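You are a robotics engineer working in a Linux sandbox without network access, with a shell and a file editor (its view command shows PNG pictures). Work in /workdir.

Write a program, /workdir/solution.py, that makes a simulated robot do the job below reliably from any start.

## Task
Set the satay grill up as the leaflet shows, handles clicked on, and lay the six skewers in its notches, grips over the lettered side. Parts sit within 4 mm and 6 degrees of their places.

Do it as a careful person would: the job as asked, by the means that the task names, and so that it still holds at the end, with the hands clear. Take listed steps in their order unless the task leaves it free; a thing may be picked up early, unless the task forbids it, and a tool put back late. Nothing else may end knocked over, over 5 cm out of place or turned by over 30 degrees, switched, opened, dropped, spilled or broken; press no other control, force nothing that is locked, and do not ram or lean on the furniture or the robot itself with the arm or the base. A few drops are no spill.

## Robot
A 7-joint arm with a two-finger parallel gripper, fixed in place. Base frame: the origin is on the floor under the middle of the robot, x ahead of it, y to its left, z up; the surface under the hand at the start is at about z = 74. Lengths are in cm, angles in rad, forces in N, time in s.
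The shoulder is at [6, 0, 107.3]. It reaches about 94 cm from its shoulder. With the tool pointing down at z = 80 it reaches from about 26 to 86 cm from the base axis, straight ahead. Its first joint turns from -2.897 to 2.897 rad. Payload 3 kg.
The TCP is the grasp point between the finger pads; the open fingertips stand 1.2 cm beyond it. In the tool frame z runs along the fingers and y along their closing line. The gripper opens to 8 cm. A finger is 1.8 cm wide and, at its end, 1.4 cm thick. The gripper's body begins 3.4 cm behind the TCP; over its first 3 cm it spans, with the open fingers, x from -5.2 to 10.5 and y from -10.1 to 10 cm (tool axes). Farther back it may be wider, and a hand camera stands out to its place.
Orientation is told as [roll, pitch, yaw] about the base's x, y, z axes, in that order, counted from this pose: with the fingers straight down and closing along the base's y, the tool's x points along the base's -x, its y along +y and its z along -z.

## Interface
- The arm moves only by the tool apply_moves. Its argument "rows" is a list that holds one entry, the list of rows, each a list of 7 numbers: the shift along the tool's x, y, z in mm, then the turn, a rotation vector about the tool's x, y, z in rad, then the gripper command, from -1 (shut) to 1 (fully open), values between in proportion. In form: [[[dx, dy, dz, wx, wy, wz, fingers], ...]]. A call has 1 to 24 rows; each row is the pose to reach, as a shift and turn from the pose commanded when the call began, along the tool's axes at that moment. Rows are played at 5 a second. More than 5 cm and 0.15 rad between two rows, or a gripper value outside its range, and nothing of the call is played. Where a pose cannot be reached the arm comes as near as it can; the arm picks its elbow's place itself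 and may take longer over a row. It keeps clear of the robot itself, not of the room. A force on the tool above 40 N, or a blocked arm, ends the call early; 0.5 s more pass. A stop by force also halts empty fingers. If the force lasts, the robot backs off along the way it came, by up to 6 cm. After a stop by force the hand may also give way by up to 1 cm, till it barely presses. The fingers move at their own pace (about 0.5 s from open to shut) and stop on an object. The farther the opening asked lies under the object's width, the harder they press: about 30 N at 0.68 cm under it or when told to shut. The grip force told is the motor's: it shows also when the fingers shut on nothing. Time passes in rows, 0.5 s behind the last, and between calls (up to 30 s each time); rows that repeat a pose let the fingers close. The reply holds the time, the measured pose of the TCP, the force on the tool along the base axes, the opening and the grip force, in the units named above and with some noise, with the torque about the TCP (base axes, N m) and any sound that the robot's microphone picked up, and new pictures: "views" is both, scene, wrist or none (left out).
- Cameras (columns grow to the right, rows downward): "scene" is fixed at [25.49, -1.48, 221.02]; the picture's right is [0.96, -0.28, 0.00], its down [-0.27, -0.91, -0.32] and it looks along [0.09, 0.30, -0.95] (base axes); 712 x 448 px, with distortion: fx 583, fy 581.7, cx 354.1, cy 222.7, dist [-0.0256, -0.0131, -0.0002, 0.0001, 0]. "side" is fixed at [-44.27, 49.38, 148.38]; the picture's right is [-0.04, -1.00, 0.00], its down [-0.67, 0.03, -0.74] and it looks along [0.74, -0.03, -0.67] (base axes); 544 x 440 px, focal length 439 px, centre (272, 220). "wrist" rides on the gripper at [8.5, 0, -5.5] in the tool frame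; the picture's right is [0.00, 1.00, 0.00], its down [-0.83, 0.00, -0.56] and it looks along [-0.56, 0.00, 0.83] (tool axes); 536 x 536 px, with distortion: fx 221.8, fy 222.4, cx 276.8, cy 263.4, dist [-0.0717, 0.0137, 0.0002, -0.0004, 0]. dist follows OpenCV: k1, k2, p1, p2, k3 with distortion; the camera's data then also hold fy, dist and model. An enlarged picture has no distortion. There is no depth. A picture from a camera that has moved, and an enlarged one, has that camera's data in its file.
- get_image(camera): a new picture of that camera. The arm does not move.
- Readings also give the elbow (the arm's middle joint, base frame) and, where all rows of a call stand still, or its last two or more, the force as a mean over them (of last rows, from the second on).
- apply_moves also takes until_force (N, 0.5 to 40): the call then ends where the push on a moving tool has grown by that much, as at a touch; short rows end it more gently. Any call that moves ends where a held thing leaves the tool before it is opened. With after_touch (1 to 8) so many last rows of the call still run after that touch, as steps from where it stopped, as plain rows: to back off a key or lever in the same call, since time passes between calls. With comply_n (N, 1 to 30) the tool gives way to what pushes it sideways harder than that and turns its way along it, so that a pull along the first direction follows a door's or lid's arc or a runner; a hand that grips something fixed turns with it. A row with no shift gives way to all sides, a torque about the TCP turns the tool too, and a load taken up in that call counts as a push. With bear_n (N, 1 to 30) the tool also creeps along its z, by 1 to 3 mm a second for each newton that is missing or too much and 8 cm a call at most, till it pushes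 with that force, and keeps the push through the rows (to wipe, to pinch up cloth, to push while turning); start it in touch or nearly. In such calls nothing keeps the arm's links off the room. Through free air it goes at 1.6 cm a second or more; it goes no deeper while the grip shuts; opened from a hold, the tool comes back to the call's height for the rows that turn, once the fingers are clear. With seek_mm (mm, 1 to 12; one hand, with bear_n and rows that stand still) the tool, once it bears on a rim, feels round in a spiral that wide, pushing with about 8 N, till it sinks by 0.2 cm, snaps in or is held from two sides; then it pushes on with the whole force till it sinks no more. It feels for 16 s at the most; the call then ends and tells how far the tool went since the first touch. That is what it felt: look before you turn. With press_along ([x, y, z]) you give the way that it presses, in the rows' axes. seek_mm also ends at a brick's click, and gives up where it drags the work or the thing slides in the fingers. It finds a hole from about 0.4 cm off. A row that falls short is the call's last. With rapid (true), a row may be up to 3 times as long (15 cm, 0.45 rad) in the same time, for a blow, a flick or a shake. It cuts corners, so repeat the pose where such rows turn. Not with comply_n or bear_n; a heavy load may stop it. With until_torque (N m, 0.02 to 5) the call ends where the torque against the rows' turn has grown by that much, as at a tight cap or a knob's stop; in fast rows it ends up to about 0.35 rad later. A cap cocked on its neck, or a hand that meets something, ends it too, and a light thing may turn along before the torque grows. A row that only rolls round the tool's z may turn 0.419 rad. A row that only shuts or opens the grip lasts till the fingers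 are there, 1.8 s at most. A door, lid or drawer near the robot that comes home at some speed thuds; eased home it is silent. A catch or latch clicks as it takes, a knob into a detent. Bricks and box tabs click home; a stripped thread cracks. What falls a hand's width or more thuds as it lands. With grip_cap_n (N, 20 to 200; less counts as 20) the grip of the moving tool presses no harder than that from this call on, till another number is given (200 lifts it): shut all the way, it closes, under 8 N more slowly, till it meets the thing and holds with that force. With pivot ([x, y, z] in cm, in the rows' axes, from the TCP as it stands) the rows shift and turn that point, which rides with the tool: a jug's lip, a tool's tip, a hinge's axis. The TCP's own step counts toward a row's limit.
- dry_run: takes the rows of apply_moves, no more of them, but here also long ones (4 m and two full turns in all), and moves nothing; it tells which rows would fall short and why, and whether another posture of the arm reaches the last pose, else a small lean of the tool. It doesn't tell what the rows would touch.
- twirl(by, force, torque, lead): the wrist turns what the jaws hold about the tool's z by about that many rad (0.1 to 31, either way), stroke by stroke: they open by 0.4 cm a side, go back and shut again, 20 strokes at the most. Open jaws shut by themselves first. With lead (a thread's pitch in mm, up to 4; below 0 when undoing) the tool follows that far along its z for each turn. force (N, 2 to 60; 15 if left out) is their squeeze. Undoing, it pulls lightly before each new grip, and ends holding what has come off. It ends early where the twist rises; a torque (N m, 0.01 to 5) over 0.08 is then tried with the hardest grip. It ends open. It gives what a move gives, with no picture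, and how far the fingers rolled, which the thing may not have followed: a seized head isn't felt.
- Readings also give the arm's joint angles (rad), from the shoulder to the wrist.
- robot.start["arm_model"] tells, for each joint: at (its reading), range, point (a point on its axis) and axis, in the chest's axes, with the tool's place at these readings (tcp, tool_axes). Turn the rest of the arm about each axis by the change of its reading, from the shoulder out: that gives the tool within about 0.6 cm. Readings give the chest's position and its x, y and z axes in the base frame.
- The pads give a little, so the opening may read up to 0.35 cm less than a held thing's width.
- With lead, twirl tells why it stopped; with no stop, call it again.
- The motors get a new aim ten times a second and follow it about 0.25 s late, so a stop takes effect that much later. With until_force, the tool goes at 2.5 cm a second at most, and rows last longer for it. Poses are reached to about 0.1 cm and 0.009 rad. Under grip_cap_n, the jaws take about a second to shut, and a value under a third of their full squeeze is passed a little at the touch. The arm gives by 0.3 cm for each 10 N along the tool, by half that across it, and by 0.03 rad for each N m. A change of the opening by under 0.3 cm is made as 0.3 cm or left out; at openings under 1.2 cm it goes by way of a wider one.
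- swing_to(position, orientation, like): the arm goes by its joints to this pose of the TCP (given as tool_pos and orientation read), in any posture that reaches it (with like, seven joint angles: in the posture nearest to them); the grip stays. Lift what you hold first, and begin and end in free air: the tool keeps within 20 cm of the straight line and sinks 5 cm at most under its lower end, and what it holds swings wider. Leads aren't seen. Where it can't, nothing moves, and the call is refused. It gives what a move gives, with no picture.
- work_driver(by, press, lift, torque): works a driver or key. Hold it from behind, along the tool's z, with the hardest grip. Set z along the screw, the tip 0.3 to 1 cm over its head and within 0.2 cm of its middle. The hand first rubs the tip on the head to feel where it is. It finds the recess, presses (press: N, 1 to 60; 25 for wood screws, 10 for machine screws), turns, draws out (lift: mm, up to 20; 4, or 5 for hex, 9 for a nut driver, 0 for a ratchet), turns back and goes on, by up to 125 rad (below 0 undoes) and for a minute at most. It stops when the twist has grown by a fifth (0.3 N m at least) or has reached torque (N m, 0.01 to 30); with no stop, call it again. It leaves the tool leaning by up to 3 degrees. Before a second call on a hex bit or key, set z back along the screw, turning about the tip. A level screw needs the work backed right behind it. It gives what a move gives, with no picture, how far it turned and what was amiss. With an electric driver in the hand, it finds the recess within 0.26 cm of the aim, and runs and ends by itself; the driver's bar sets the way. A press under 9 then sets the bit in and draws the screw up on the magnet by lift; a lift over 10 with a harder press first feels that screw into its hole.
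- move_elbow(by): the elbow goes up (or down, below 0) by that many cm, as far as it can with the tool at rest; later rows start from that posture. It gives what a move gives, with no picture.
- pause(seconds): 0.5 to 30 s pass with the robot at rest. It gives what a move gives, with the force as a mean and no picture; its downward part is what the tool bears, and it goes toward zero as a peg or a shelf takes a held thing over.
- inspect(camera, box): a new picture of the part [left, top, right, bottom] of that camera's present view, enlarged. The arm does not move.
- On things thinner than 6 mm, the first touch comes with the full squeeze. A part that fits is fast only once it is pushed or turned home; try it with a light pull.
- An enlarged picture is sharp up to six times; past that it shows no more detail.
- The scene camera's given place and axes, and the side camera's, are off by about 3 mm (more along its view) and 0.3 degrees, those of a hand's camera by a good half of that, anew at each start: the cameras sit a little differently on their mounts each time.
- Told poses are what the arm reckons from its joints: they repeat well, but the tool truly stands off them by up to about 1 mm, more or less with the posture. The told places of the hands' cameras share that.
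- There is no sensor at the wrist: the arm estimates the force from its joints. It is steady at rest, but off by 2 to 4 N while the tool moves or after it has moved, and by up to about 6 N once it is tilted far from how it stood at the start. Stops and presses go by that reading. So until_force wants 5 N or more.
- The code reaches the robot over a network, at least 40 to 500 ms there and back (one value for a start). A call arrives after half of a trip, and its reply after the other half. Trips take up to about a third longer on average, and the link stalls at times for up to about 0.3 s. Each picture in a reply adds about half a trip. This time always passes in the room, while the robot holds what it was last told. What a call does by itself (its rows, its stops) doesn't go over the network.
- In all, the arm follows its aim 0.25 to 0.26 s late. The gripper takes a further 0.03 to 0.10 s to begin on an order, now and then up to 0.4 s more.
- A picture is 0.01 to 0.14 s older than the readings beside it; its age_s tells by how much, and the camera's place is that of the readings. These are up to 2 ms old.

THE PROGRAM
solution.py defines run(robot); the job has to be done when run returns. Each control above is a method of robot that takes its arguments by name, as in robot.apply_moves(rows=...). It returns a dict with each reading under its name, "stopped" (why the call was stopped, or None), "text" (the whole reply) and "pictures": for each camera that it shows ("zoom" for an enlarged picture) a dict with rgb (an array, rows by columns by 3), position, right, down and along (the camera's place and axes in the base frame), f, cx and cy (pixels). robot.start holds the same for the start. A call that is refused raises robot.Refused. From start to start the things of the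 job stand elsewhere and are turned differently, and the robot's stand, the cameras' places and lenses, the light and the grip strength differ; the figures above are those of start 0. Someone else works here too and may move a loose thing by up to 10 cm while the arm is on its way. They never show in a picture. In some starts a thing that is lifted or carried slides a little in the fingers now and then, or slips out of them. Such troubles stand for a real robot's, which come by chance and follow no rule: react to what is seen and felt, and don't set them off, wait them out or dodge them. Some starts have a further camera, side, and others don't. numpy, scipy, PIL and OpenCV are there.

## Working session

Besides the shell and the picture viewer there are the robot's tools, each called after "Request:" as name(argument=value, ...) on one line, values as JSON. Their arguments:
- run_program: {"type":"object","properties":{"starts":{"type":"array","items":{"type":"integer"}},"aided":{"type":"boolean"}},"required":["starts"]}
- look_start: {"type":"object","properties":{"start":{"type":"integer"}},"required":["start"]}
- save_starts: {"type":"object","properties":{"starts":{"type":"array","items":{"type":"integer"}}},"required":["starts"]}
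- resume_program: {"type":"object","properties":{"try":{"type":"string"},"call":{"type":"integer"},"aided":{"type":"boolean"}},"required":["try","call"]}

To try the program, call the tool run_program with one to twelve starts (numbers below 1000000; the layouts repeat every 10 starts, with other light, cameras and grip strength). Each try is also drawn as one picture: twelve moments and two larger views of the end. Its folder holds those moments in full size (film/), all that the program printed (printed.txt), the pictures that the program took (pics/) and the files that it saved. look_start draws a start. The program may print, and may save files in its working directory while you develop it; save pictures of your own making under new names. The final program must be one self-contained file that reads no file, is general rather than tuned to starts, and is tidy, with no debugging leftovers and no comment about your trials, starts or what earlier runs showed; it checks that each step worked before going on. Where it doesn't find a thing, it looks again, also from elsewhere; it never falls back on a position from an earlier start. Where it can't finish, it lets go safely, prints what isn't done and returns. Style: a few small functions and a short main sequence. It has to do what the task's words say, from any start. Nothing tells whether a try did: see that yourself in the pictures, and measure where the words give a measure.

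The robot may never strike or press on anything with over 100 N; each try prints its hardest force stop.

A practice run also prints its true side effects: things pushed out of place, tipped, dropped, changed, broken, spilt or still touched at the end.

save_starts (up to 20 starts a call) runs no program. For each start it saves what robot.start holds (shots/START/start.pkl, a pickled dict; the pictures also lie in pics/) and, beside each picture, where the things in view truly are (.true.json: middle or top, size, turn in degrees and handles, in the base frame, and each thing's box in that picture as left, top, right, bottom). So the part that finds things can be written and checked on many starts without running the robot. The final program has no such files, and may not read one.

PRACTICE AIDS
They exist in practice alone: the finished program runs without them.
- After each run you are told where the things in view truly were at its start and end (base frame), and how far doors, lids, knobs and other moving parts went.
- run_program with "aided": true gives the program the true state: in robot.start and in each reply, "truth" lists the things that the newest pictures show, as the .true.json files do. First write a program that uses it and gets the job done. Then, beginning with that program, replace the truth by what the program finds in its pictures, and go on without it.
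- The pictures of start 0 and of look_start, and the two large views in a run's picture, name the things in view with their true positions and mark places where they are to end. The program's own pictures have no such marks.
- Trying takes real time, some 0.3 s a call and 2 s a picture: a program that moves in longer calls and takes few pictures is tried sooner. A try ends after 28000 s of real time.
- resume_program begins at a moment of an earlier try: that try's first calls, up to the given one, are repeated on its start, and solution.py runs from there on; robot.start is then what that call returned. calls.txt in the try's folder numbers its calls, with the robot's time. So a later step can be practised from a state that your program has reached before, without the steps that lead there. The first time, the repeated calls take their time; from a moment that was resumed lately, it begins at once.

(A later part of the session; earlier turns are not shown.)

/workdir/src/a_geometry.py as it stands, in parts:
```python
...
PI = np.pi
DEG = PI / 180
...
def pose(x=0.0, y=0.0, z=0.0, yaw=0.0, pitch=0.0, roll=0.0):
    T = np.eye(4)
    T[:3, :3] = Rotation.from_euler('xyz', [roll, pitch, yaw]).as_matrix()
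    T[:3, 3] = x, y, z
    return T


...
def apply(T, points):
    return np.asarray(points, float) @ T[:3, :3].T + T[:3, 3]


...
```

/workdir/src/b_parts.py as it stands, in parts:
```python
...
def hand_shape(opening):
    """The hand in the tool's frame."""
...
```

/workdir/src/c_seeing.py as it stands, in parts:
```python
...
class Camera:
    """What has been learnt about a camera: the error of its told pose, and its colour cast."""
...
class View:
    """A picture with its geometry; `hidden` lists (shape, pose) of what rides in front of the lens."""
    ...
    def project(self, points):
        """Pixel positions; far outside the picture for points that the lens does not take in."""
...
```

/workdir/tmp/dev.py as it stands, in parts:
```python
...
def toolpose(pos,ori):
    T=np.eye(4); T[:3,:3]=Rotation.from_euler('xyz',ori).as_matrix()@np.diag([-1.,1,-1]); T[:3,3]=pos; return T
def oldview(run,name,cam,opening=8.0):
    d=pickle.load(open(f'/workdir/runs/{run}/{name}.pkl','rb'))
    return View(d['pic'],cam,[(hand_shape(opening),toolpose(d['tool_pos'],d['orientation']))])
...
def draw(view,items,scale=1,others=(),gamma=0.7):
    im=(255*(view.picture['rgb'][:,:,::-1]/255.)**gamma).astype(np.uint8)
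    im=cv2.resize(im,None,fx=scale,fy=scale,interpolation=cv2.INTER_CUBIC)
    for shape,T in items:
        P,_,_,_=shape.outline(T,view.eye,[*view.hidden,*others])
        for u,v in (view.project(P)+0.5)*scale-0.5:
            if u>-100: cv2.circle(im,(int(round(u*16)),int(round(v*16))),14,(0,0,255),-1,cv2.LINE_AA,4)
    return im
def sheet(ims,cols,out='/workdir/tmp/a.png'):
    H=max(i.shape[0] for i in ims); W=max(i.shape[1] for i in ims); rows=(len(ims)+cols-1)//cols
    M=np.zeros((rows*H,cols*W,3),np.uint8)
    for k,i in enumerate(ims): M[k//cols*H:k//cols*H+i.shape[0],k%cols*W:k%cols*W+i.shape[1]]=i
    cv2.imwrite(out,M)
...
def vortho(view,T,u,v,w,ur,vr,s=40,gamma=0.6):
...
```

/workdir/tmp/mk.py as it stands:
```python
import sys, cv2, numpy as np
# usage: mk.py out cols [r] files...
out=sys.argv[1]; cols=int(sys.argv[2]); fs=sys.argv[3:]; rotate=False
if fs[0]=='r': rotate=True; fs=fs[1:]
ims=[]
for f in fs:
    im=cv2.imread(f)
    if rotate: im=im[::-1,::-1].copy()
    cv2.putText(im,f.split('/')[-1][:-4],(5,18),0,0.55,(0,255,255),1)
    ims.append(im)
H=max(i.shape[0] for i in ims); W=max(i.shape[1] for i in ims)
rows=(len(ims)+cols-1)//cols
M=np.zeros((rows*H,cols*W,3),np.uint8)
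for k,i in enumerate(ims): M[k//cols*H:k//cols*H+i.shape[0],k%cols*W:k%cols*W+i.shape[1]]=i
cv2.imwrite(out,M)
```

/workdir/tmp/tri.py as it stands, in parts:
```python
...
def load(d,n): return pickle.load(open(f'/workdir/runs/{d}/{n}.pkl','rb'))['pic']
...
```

Request:
resume_program(try="008_start3", call=34, aided=true)

```text
start 3: the program ran to its end; ended at 63 s after 4 calls; force stops 1, the hardest at 42 N; side effects: none; picture: runs/009_start3/film.png
truly, at the start (base frame, cm): grill firebox middle [52.0, 14.6, 79.1], turned -92.0 degrees; fire grate middle [53.0, 41.7, 76.2], turned 0.0 degrees; charcoal log middle [44.5, 60.5, 75.7], turned -143.0 degrees; charcoal log middle [71.4, 32.0, 75.7], turned 77.0 degrees; charcoal log middle [56.3, 57.9, 75.7], turned -175.0 degrees; charcoal log middle [66.7, 57.7, 75.7], turned 74.0 degrees; notched rail middle [35.3, 18.3, 76.3], turned -91.0 degrees; notched rail middle [39.7, 18.2, 76.3], turned -91.0 degrees; shrimp skewer middle [36.0, -12.8, 75.5], turned 2.0 degrees; vegetable skewer middle [69.2, 13.7, 74.8], turned -163.0 degrees; shrimp skewer middle [42.3, -18.3, 75.5], turned -3.0 degrees; shrimp skewer middle [47.4, -18.5, 75.5], turned -3.0 degrees; vegetable skewer middle [60.3, -21.4, 75.6], turned 2.0 degrees; shrimp skewer middle [52.5, -18.7, 75.5], turned -3.0 degrees; grill handle middle [34.4, 48.6, 75.2], turned -21.0 degrees; grill handle middle [33.1, 63.1, 75.2], turned 53.0 degrees
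truly, at the end (base frame, cm): grill firebox middle [52.0, 14.6, 79.1], turned -92.0 degrees; fire grate middle [53.0, 41.7, 76.2], turned 0.0 degrees; charcoal log middle [44.5, 60.5, 75.7], turned -143.0 degrees; charcoal log middle [71.4, 32.0, 75.7], turned 77.0 degrees; charcoal log middle [56.3, 57.9, 75.7], turned -175.0 degrees; charcoal log middle [66.7, 57.7, 75.7], turned 74.0 degrees; notched rail middle [35.3, 18.3, 76.3], turned -91.0 degrees; notched rail middle [39.7, 18.2, 76.3], turned -91.0 degrees; shrimp skewer middle [36.0, -12.8, 75.5], turned 2.0 degrees; vegetable skewer middle [69.2, 13.7, 74.8], turned -163.0 degrees; shrimp skewer middle [42.3, -18.3, 75.5], turned -3.0 degrees; shrimp skewer middle [47.4, -18.5, 75.5], turned -3.0 degrees; vegetable skewer middle [60.3, -21.4, 75.6], turned 2.0 degrees; shrimp skewer middle [52.5, -18.7, 75.5], turned -3.0 degrees; grill handle middle [52.5, 30.9, 81.7], turned -91.0 degrees; grill handle middle [33.1, 63.1, 75.2], turned 53.0 degrees
 'force', 'wrist_torque', 'opening', 'finger_force', 'joint angles', 'elbow', "joints allow a turn about the tool's z of", 'chest position', 'chest axes', 'truth', 'pictures', 'arm_model']
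{'at': [0.747, -0.28955, 0.00349, 2.46563, 0.0014, 0.96569, 0.74979], 'range': [[-2.86234, 2.86234], [-1.72788, 1.72788], [-2.86234, 2.86234], [0.10472, 3.03687], [-2.86234, 2.86234], [-0.57596, 3.12414], [-3.64774, 2.07694]], 'point': [[6.0, 0.0, 0.0], [6.0, 0.0, 0.0], [-0.62, -6.13, 30.28], [5.16, -0.74, 32.64], [31.7, 23.99, 17.58], [31.7, 23.99, 17.58], [38.14, 29.98, 6.88]], 'axis': [[0.0, 0.0, 1.0], [-0.6794, 0.7338, 0.0], [-0.2096, -0.194, 0.9584], [-0.6819, 0.7315, -0.001], [0.602, 0.5604, -0.5689], [-0.6813, 0.732, 0.0001], [-0.0001, 0.0, -1.0]], 'slides': [False, False, False, False, False, False, False], 'tcp': [38.14, 29.98, -3.12], 'tool_axes': [[-1.0, 0.0003, 0.0001], [0.0003, 1.0, 0.0], [-0.0001, 0.0, -1.0]]}
time: 57.5
tool_pos: [52.46, 30.88, 84.13]
orientation: [0.002, 0.004, -1.599]
force: [-7.0, -3.3, 22.6]
wrist_torque: [-0.04, 0.2, 0.06]
opening: 0.0
finger_force: 27.7
joint angles: [1.29, 0.52, -0.684, 2.164, 0.562, 0.635, 1.801]
elbow: [16.88, 19.01, 131.51]
joints allow a turn about the tool's z of: [0.524, -6.283]
chest position: [-0.06, -0.02, 107.3]
chest axes: [[1.0, 0.0, 0.0005], [0.0, 1.0, 0.0003], [-0.0005, -0.0003, 1.0]]
heard: snap
{'stopped': None, 'time': 57.5, 'tool_pos': [52.46, 30.88, 84.13], 'orientation': [0.002, 0.004, -1.599], 'force': [-7.0, -3.3, 22.6], 'wrist_torque': [-0.04, 0.2, 0.06], 'opening': 0.0, 'finger_force': 27.7, 'joint angles': [1.29, 0.52, -0.684, 2.164, 0.562, 0.635, 1.801], 'elbow': [16.88, 19.01, 131.51], "joints allow a turn about the tool's z of": [0.524, -6.283], 'chest position': [-0.06, -0.02, 107.3], 'chest axes': [[1.0, 0.0, 0.0005], [0.0, 1.0, 0.0003], [-0.0005, -0.0003, 1.0]], 'heard': 'snap'}
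time: 61.9
tool_pos: [52.52, 30.87, 84.16]
orientation: [0.0, 0.002, -1.6]
force: [-4.1, -4.1, 8.5]
wrist_torque: [0.18, 0.21, 0.02]
opening: 0.01
finger_force: 0.8
joint angles: [1.285, 0.52, -0.682, 2.162, 0.559, 0.637, 1.805]
elbow: [16.99, 18.9, 131.5]
joints allow a turn about the tool's z of: [0.524, -6.283]
chest position: [-0.03, -0.01, 107.3]
chest axes: [[1.0, 0.0, 0.0002], [0.0, 1.0, 0.0002], [-0.0002, -0.0002, 1.0]]
stops so far: 1, the hardest at 42 N
stopped in row 15: the force on the tool passed its limit at 42 N (the readings are from after the stop); the commanded pose is now the measured one
```

View /workdir/start0/pics/000_scene.png

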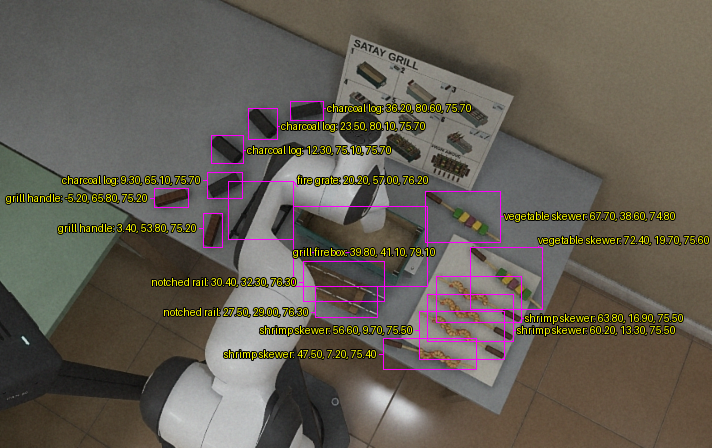

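```bash
cd /workdir; python3 tmp/mk.py tmp/m1.png 2 shots/{1,2,3,4,5,6}/pics/000_scene.png; python3 tmp/mk.py tmp/m2.png 2 shots/{7,8,9,10,11,12}/pics/000_scene.png; python3 - <<'EOF'
import pickle,numpy as np
np.set_printoptions(precision=1,suppress=True,linewidth=170)
for s in range(20):
    d=pickle.load(open(f'/workdir/shots/{s}/start.pkl','rb')); p=d['pictures']['scene']
    print(s,np.array(d['tool_pos']),np.array(d['orientation']),np.array(p['position']),np.round(p['along'],2).tolist(),round(p['f']),p['rgb'].shape,d['pictures']['wrist']['rgb'].shape,round(d['pictures']['wrist']['f']),list(d['pictures']), d['chest position'])
EOF
```

```text
0 [ 39.   39.9 110.3] [0. 0. 0.] [ 25.5  -1.5 221. ] [0.09, 0.3, -0.95] 583 (448, 712, 3) (536, 536, 3) 222 ['scene', 'wrist', 'side'] [-0.01, 0.01, 107.29]
1 [ 46.4  -8.9 108.5] [ 0. -0.  0.] [ 17.3  35.  189.4] [0.29, 0.04, -0.96] 464 (448, 712, 3) (536, 536, 3) 222 ['scene', 'wrist', 'side'] [0.03, -0.01, 107.3]
2 [ 26.6  36.2 101.5] [0. 0. 0.] [ 20.8   4.1 224.3] [0.2, 0.23, -0.95] 589 (448, 712, 3) (536, 536, 3) 222 ['scene', 'wrist', 'side'] [0.01, 0.0, 107.32]
3 [ 38.1  30.  104.2] [0. 0. 0.] [ 61.7  20.4 193.8] [-0.1, -0.03, -0.99] 589 (448, 712, 3) (536, 536, 3) 222 ['scene', 'wrist', 'side'] [-0.01, 0.01, 107.3]
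4 [ 38.3  29.9 106.7] [0. 0. 0.] [ 46.8  51.2 192.8] [0.03, -0.21, -0.98] 380 (448, 712, 3) (536, 536, 3) 222 ['scene', 'wrist', 'side'] [-0.01, -0.02, 107.29]
5 [ 51.1   3.  105.1] [-0. -0.  0.] [ 61.6  37.8 196.1] [-0.16, -0.01, -0.99] 439 (448, 712, 3) (536, 536, 3) 222 ['scene', 'wrist', 'side'] [0.0, 0.01, 107.32]
6 [ 42.6  29.7 107. ] [ 0. -0.  0.] [ -9.9  32.2 221.2] [0.32, 0.05, -0.95] 589 (448, 712, 3) (536, 536, 3) 222 ['scene', 'wrist', 'side'] [0.0, -0.01, 107.3]
7 [ 10.1  44.5 111.1] [0. 0. 0.] [ 26.8  26.8 191.9] [0.1, 0.17, -0.98] 589 (448, 712, 3) (536, 536, 3) 222 ['scene', 'wrist', 'side'] [0.01, -0.0, 107.31]
8 [ 42.2  24.  108.7] [0. 0. 0.] [ 29.2  17.  190. ] [0.28, 0.03, -0.96] 589 (448, 712, 3) (536, 536, 3) 222 ['scene', 'wrist', 'side'] [-0.01, 0.02, 107.31]
9 [ 38.4   9.2 105.8] [0. 0. 0.] [ 24.8  57.3 194.6] [0.02, -0.12, -0.99] 438 (448, 712, 3) (536, 536, 3) 222 ['scene', 'wrist', 'side'] [0.01, -0.0, 107.3]
10 [ -1.3  41.  102.1] [0. 0. 0.] [ 42.6   4.2 186.6] [-0.05, 0.32, -0.95] 402 (448, 712, 3) (536, 536, 3) 222 ['scene', 'wrist', 'side'] [0.0, 0.01, 107.29]
11 [ 43.9   0.8 101.9] [0. 0. 0.] [ 25.5  15.7 189.7] [0.25, 0.18, -0.95] 589 (448, 712, 3) (536, 536, 3) 222 ['scene', 'wrist', 'side'] [-0.0, 0.0, 107.31]
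12 [ 14.8  52.6 102.5] [-0.  0.  0.] [ 30.2   3.5 188.9] [0.16, 0.3, -0.94] 464 (448, 712, 3) (536, 536, 3) 222 ['scene', 'wrist', 'side'] [-0.01, 0.02, 107.3]
13 [ 22.5  43.4 109.3] [ 0. -0.  0.] [ 31.3  33.7 190.1] [0.16, -0.13, -0.98] 438 (448, 712, 3) (536, 536, 3) 222 ['scene', 'wrist', 'side'] [-0.0, -0.01, 107.3]
14 [ 55.1   6.  107.5] [0. 0. 0.] [ 63.5  22.6 195.8] [-0.07, 0.02, -1.0] 435 (448, 712, 3) (536, 536, 3) 222 ['scene', 'wrist', 'side'] [-0.0, -0.0, 107.3]
15 [ 48.9  24.3 111.8] [ 0. -0.  0.] [ 47.6  68.5 194.4] [-0.04, -0.25, -0.97] 455 (448, 712, 3) (536, 536, 3) 222 ['scene', 'wrist', 'side'] [-0.01, 0.0, 107.3]
16 [ 38.3  29.6 105. ] [0. 0. 0.] [ 54.4  42.4 194.5] [-0.17, -0.04, -0.98] 526 (448, 712, 3) (536, 536, 3) 222 ['scene', 'wrist', 'side'] [-0.01, -0.01, 107.31]
17 [ 30.8  42.9 110. ] [0. 0. 0.] [ 45.7  43.1 194.7] [-0.04, 0.05, -1.0] 403 (448, 712, 3) (536, 536, 3) 222 ['scene', 'wrist', 'side'] [-0.01, 0.01, 107.3]
18 [ 51.6 -12.6 111.2] [0. 0. 0.] [ 52.1  38.1 192.6] [0.04, -0.17, -0.99] 410 (448, 712, 3) (536, 536, 3) 222 ['scene', 'wrist', 'side'] [-0.01, 0.0, 107.3]
19 [ 17.   40.4 111.1] [0. 0. 0.] [ 48.6  48.2 194.4] [-0.16, -0.07, -0.98] 435 (448, 712, 3) (536, 536, 3) 222 ['scene', 'wrist', 'side'] [-0.0, 0.0, 107.29]
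```

View /workdir/tmp/m1.png

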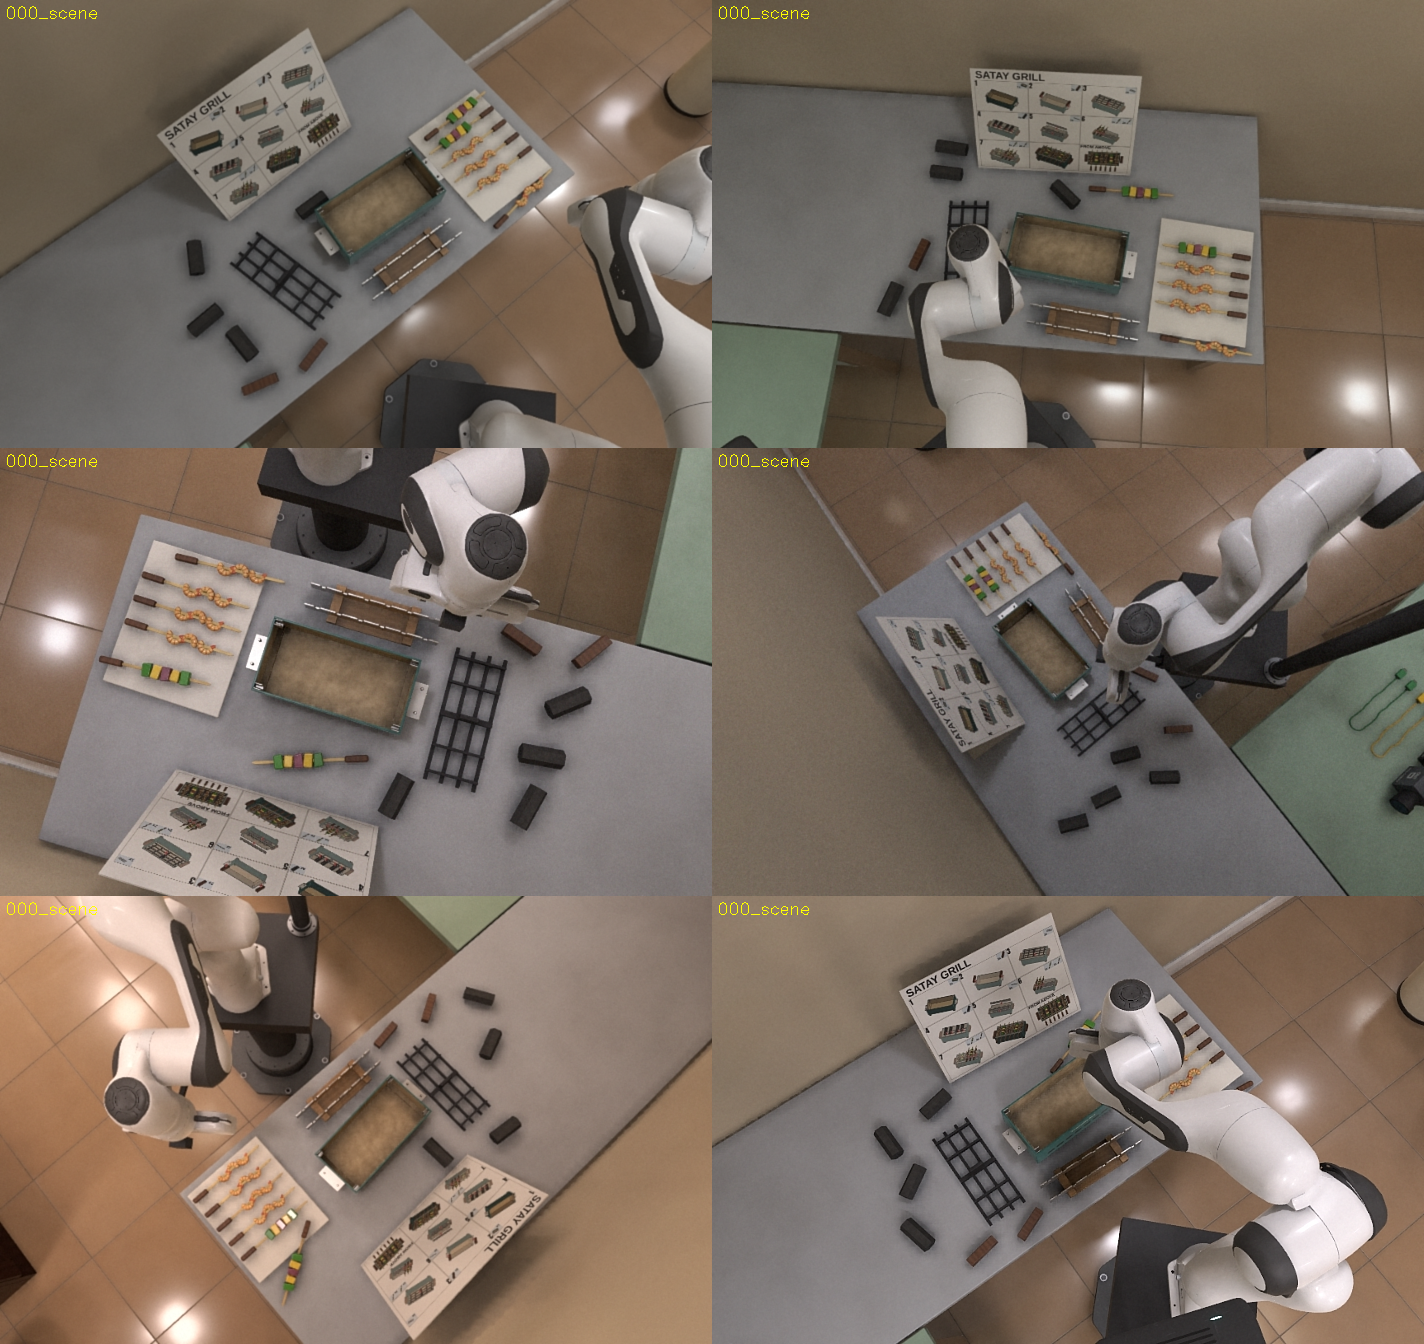

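View /workdir/tmp/m2.png

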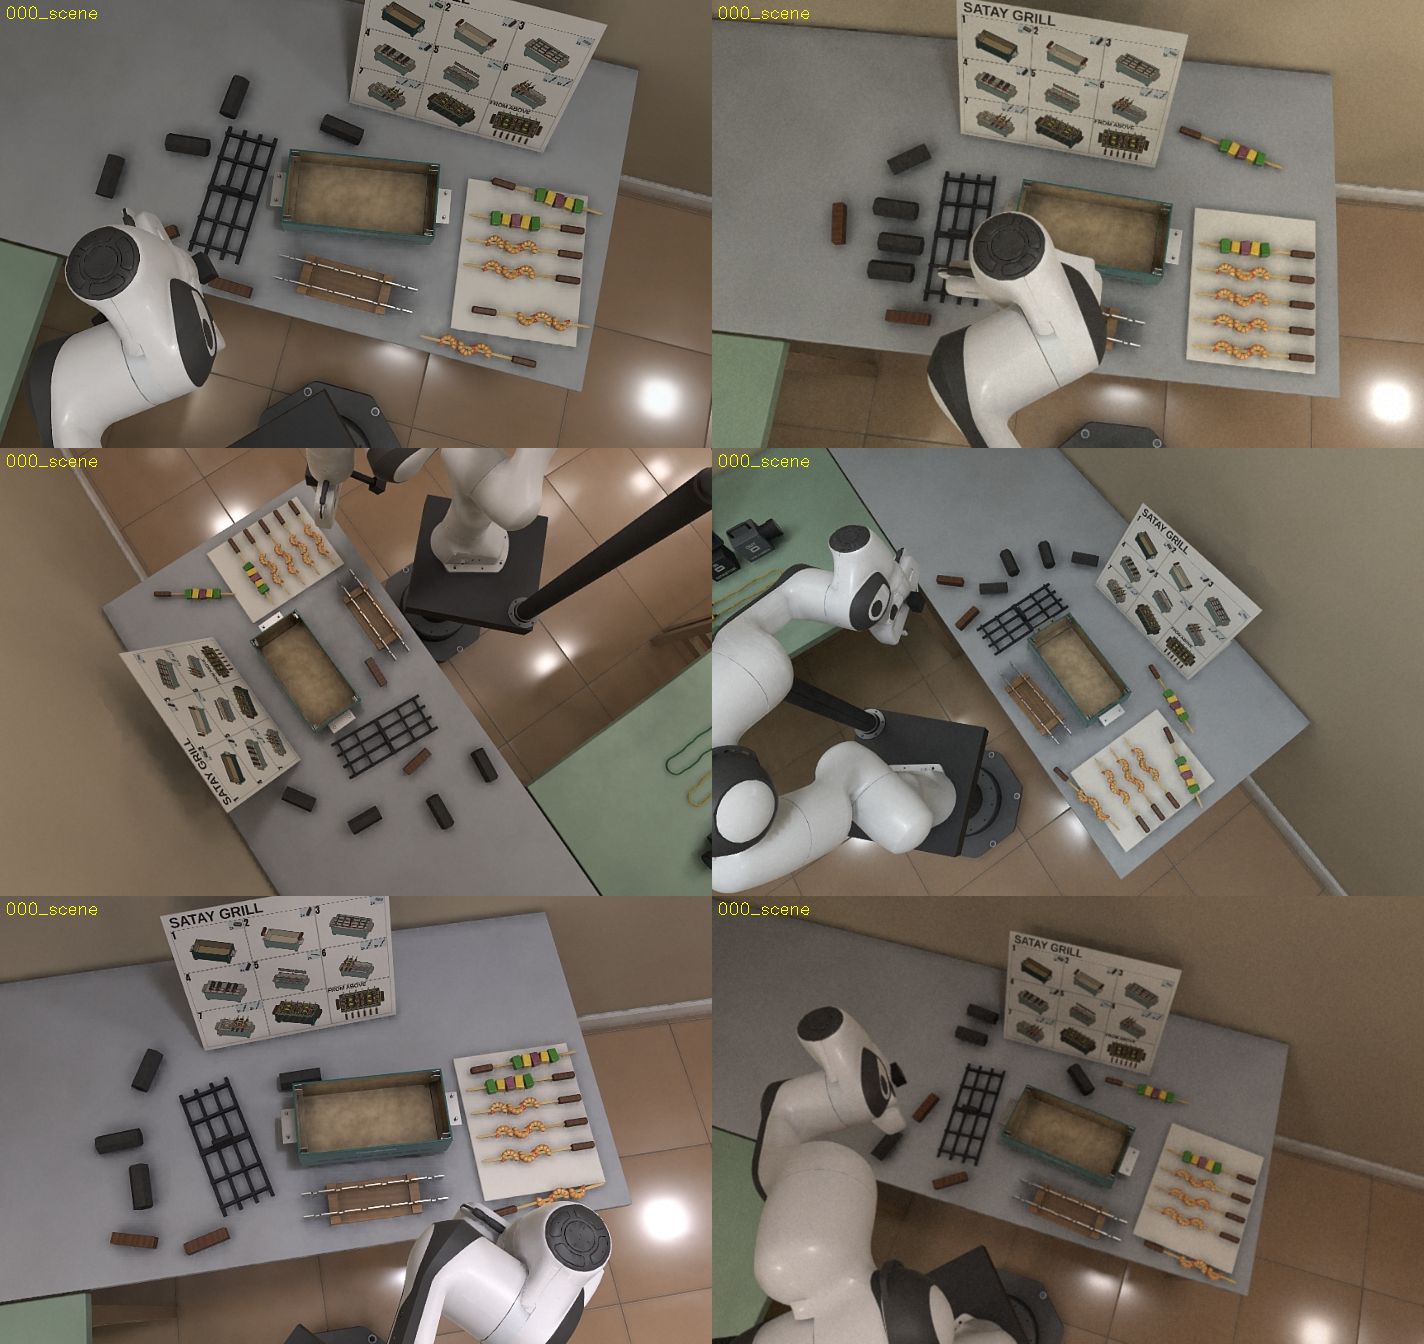

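```bash
cd /workdir; ls runs/004_start3 runs/007_start3 | tr '\n' ' '; cat > tmp/t9.py <<'EOF'
exec(open('/workdir/tmp/dev.py').read())
from scipy.optimize import least_squares
def shot(s,c):
    d=pickle.load(open(f'/workdir/shots/{s}/start.pkl','rb'))
    return View(d['pictures'][c],Camera(),[(hand_shape(8.0),toolpose(d['tool_pos'],d['orientation']))])
data={2:[(265,169),(419,176),(430,76),(257,68)],1:[(225,221),(351,126),(309,28),(157,135)],6:[(241,186),(373,124),(338,16),(187,90)],10:[(383,139),(481,230),(550,161),(432,54)],5:[(467,259),(361,371),(412,447),(549,300)]}
ims=[]
for s,uv in data.items():
    v=shot(s,'scene')
    def corners(p):
        T=pose(p[0],p[1],74,p[2])@pose(roll=PI/2-p[3]); return T,apply(T,[(-p[4]/2,0,0),(p[4]/2,0,0),(p[4]/2,p[5],0),(-p[4]/2,p[5],0)])
    best=min((least_squares(lambda p:(v.project(corners(p)[1])-uv).ravel(),[60,40,y,0.5,40,30]) for y in (-2,-1,0)),key=lambda r:r.cost)
    print(s,best.x,best.x[2:4]/DEG,best.cost)
    ims.append(vortho(v,corners(best.x)[0],0,1,0,(-22,22),(-2,32),s=12))
sheet(ims[:4],2)
def truth(s):
    T={}
    for c in ('scene','wrist','side'):
        for t in json.load(open(f'/workdir/shots/{s}/pics/000_{c}.true.json'))['things']: T[(t['name'],tuple(t['centre']))]=t
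    return list(T.values())
for s in range(20):
    tr=truth(s); b=[t for t in tr if 'firebox' in t['name']][0]; B=pose(*b['centre'][:2],74,b['yaw']*DEG)
    r=lambda t:np.hypot(t['centre'][0]-6,t['centre'][1])
    print(s,len(tr),'box r %.0f bearing %.0f yaw-b %.0f'%(r(b),np.degrees(np.arctan2(b['centre'][1],b['centre'][0]-6)),b['yaw']-np.degrees(np.arctan2(b['centre'][1],b['centre'][0]-6))),*[f"{k}:"+','.join('%.0f'%r(t) for t in tr if k in t['name']) for k in ('handle','log','grate','rail','skewer')],[apply(inv(B),t['centre'])[:2].round(1).tolist() for t in tr if 'rail' in t['name']])
EOF
python3 tmp/t9.py
```

```text
runs/004_start3: calls.txt film film.png grate1.pkl grate1.png grate1_f.pkl grate1_f.png grate1c.pkl grate1c.png grate1c_f.pkl grate1c_f.png grate2.pkl grate2.png grate2_f.pkl grate2_f.png grate2c.pkl grate2c.png grate2c_f.pkl grate2c_f.png handle.pkl handle.png handle_f.pkl handle_f.png log.pkl log.png log_f.pkl log_f.png pan00.pkl pan00.png pan01.pkl pan01.png pan02.pkl pan02.png pan10.pkl pan10.png pan11.pkl pan11.png pan12.pkl pan12.png pan20.pkl pan20.png pan21.pkl pan21.png pan22.pkl pan22.png pics printed.txt rail.pkl rail.png rail_f.pkl rail_f.png raill.pkl raill.png raill_f.pkl raill_f.png railr.pkl railr.png railr_f.pkl railr_f.png sk.pkl sk.png sk2.pkl sk2.png sk2_f.pkl sk2_f.png sk_f.pkl sk_f.png solution.py tabA.pkl tabA.png tabA2.pkl tabA2.png tabA2_f.pkl tabA2_f.png tabA3.pkl tabA3.png tabA3_f.pkl tabA3_f.png tabA_f.pkl tabA_f.png tabB.pkl tabB.png tabB2.pkl tabB2.png tabB2_f.pkl tabB2_f.png tabB_f.pkl tabB_f.png  runs/007_start3: c0.pkl c0.png c1.pkl c1.png c2.pkl c2.png c3.pkl c3.png c4.pkl c4.png c5.pkl c5.png c6.pkl c6.png c7.pkl c7.png c8.pkl c8.png c9.pkl c9.png calls.txt cz0.pkl cz0.png cz1.pkl cz1.png cz2.pkl cz2.png cz3.pkl cz3.png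 cz4.pkl cz4.png cz5.pkl cz5.png cz6.pkl cz6.png cz7.pkl cz7.png cz8.pkl cz8.png cz9.pkl cz9.png film film.png h0.pkl h0.png h1.pkl h1.png h1z.pkl h1z.png h2.pkl h2.png h2z.pkl h2z.png pics printed.txt solution.py 2 [59.26 54.18 -0.76  0.59 42.49 29.52] [-43.37  33.75] 0.16036195747973503
1 [64.96 57.92 -0.74  0.52 42.7  29.71] [-42.6   29.78] 2.674178202489099
6 [56.85 55.65 -0.9   0.63 41.04 30.95] [-51.38  35.93] 10.079049130189885
10 [57.21 58.67 -0.69  0.49 41.35 30.02] [-39.3   28.28] 6.5427595071670055
5 [66.76 54.8  -0.73  0.51 42.33 30.52] [-41.91  29.09] 1.5334889135290364
0 16 box r 53 bearing 51 yaw-b -97 handle:67,54 log:65,86,75,82 grate:59 rail:36,40 skewer:42,69,52,56,73,60 [[0.2, -17.3], [-0.2, -12.9]]
1 16 box r 60 bearing 34 yaw-b -81 handle:56,47 log:63,84,74,71 grate:62 rail:43,47 skewer:58,77,65,69,82,73 [[-1.1, -17.3], [-1.2, -12.8]]
2 16 box r 53 bearing 40 yaw-b -91 handle:41,62 log:56,88,81,71 grate:58 rail:36,40 skewer:53,71,58,62,76,66 [[7.0, -18.2], [6.9, -13.8]]
3 16 box r 48 bearing 18 yaw-b -110 handle:56,69 log:72,73,77,84 grate:63 rail:35,38 skewer:33,65,41,45,58,50 [[-3.1, -16.8], [-3.2, -12.4]]
4 16 box r 57 bearing 23 yaw-b -64 handle:41,31 log:56,80,69,55 grate:50 rail:37,41 skewer:57,77,67,70,80,73 [[-3.1, -21.6], [-2.5, -17.3]]
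5 16 box r 59 bearing 45 yaw-b -85 handle:56,46 log:71,75,75,87 grate:66 rail:41,45 skewer:54,70,58,62,80,66 [[-3.3, -17.9], [-3.1, -13.6]]
6 16 box r 54 bearing 49 yaw-b -91 handle:55,44 log:71,76,81,86 grate:62 rail:36,41 skewer:45,64,51,56,69,60 [[-4.3, -18.0], [-3.9, -13.6]]
7 16 box r 61 bearing 55 yaw-b -91 handle:65,48 log:81,79,77,86 grate:67 rail:42,47 skewer:42,69,54,60,76,64 [[-1.8, -18.9], [-1.2, -14.6]]
8 16 box r 56 bearing 16 yaw-b -110 handle:85,60 log:69,72,79,87 grate:67 rail:40,43 skewer:39,58,44,48,78,53 [[-1.2, -18.7], [-0.9, -14.3]]
9 16 box r 57 bearing 54 yaw-b 83 handle:63,44 log:63,75,84,82 grate:59 rail:31,35 skewer:41,59,45,50,76,54 [[-2.6, 26.0], [-2.8, 21.6]]
10 16 box r 53 bearing 51 yaw-b -97 handle:67,54 log:65,86,75,82 grate:59 rail:36,40 skewer:42,69,52,56,73,60 [[0.2, -17.3], [-0.3, -12.9]]
11 16 box r 60 bearing 34 yaw-b -81 handle:56,47 log:63,84,74,71 grate:62 rail:43,47 skewer:58,77,65,69,82,73 [[-1.0, -17.2], [-1.2, -12.8]]
12 16 box r 53 bearing 40 yaw-b -91 handle:41,62 log:56,88,81,71 grate:58 rail:36,40 skewer:53,71,58,62,76,66 [[7.0, -18.2], [6.9, -13.8]]
13 16 box r 48 bearing 18 yaw-b -110 handle:56,69 log:72,73,77,84 grate:63 rail:35,38 skewer:33,65,41,45,58,50 [[-3.1, -16.8], [-3.2, -12.4]]
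14 16 box r 57 bearing 23 yaw-b -64 handle:41,31 log:56,80,69,55 grate:50 rail:37,41 skewer:57,77,67,70,80,73 [[-3.1, -21.6], [-2.5, -17.3]]
15 16 box r 59 bearing 45 yaw-b -85 handle:56,46 log:71,75,75,87 grate:66 rail:41,45 skewer:54,70,58,62,80,66 [[-3.3, -17.9], [-3.1, -13.6]]
16 16 box r 54 bearing 49 yaw-b -91 handle:55,44 log:71,76,81,86 grate:62 rail:36,41 skewer:45,64,51,56,69,60 [[-4.3, -18.0], [-3.9, -13.6]]
17 16 box r 61 bearing 55 yaw-b -91 handle:65,48 log:81,79,77,86 grate:67 rail:42,47 skewer:42,69,54,60,76,64 [[-1.8, -18.9], [-1.2, -14.6]]
18 16 box r 56 bearing 16 yaw-b -110 handle:85,60 log:69,72,79,87 grate:67 rail:40,43 skewer:39,58,44,48,78,53 [[-1.2, -18.7], [-0.9, -14.3]]
19 16 box r 57 bearing 54 yaw-b 83 handle:63,44 log:63,75,84,82 grate:59 rail:31,35 skewer:41,59,45,50,76,54 [[-2.6, 26.0], [-2.8, 21.6]]
```

View /workdir/tmp/a.png

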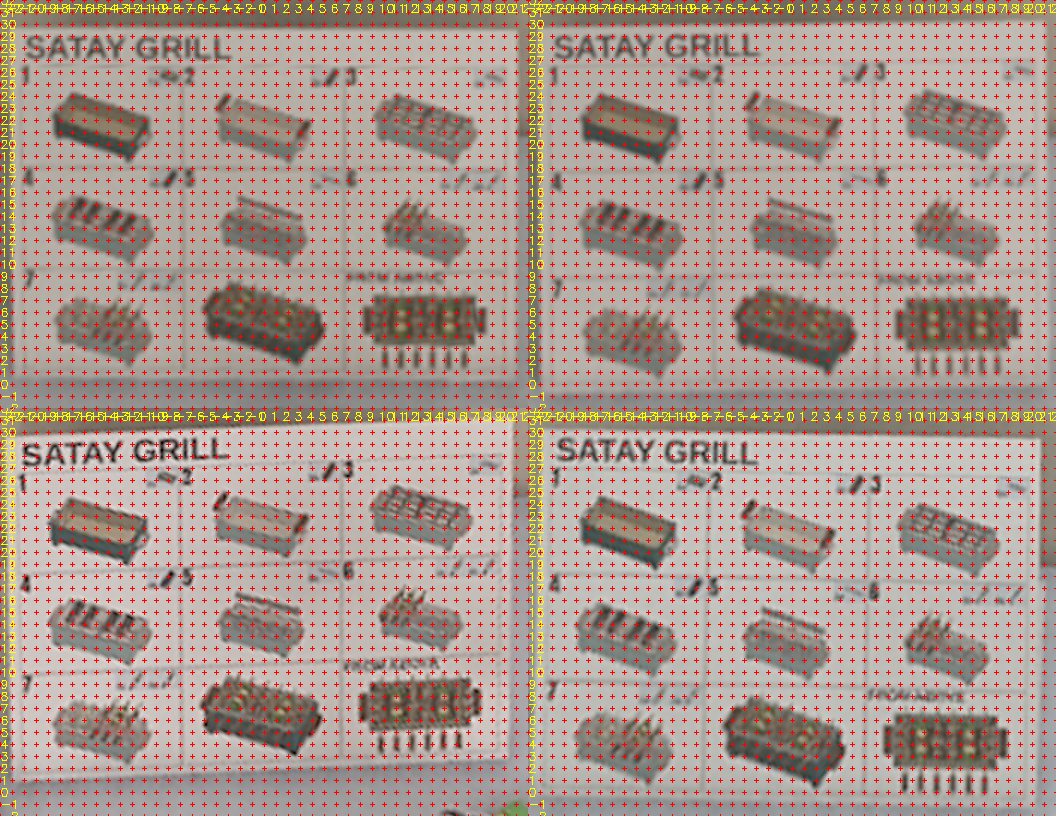

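```bash
cd /workdir; cat > tmp/t9.py <<'EOF'
exec(open('/workdir/tmp/dev.py').read())
cam=Camera(mount=pose(-0.18,0.05,0.17,0.0,0,0))
S=pose(37.5,18.25,74,-91*DEG)
V=[oldview('004_start3',n,cam) for n in ('rail_f','raill_f','railr_f')]
ims=[vortho(V[0],S,0,1,(0,0,0.5),(-15,15),(-7,7),s=24),vortho(V[0],S,0,1,(0,0,1.5),(-15,15),(-7,7),s=24)]
ims+=[draw(v,[]) [:440] for v in V[:2]]
sheet(ims,2)
EOF
python3 tmp/t9.py; python3 tmp/mk.py tmp/b.png 4 runs/007_start3/c{0,2,4,6}.png shots/{9,19,0,4}/pics/000_wrist.png; python3 -c "
import cv2; im=cv2.imread('/workdir/tmp/b.png'); cv2.imwrite('/workdir/tmp/b.png',cv2.resize(im,None,fx=0.7,fy=0.7,interpolation=cv2.INTER_AREA))"
```

```text
(no output)
```

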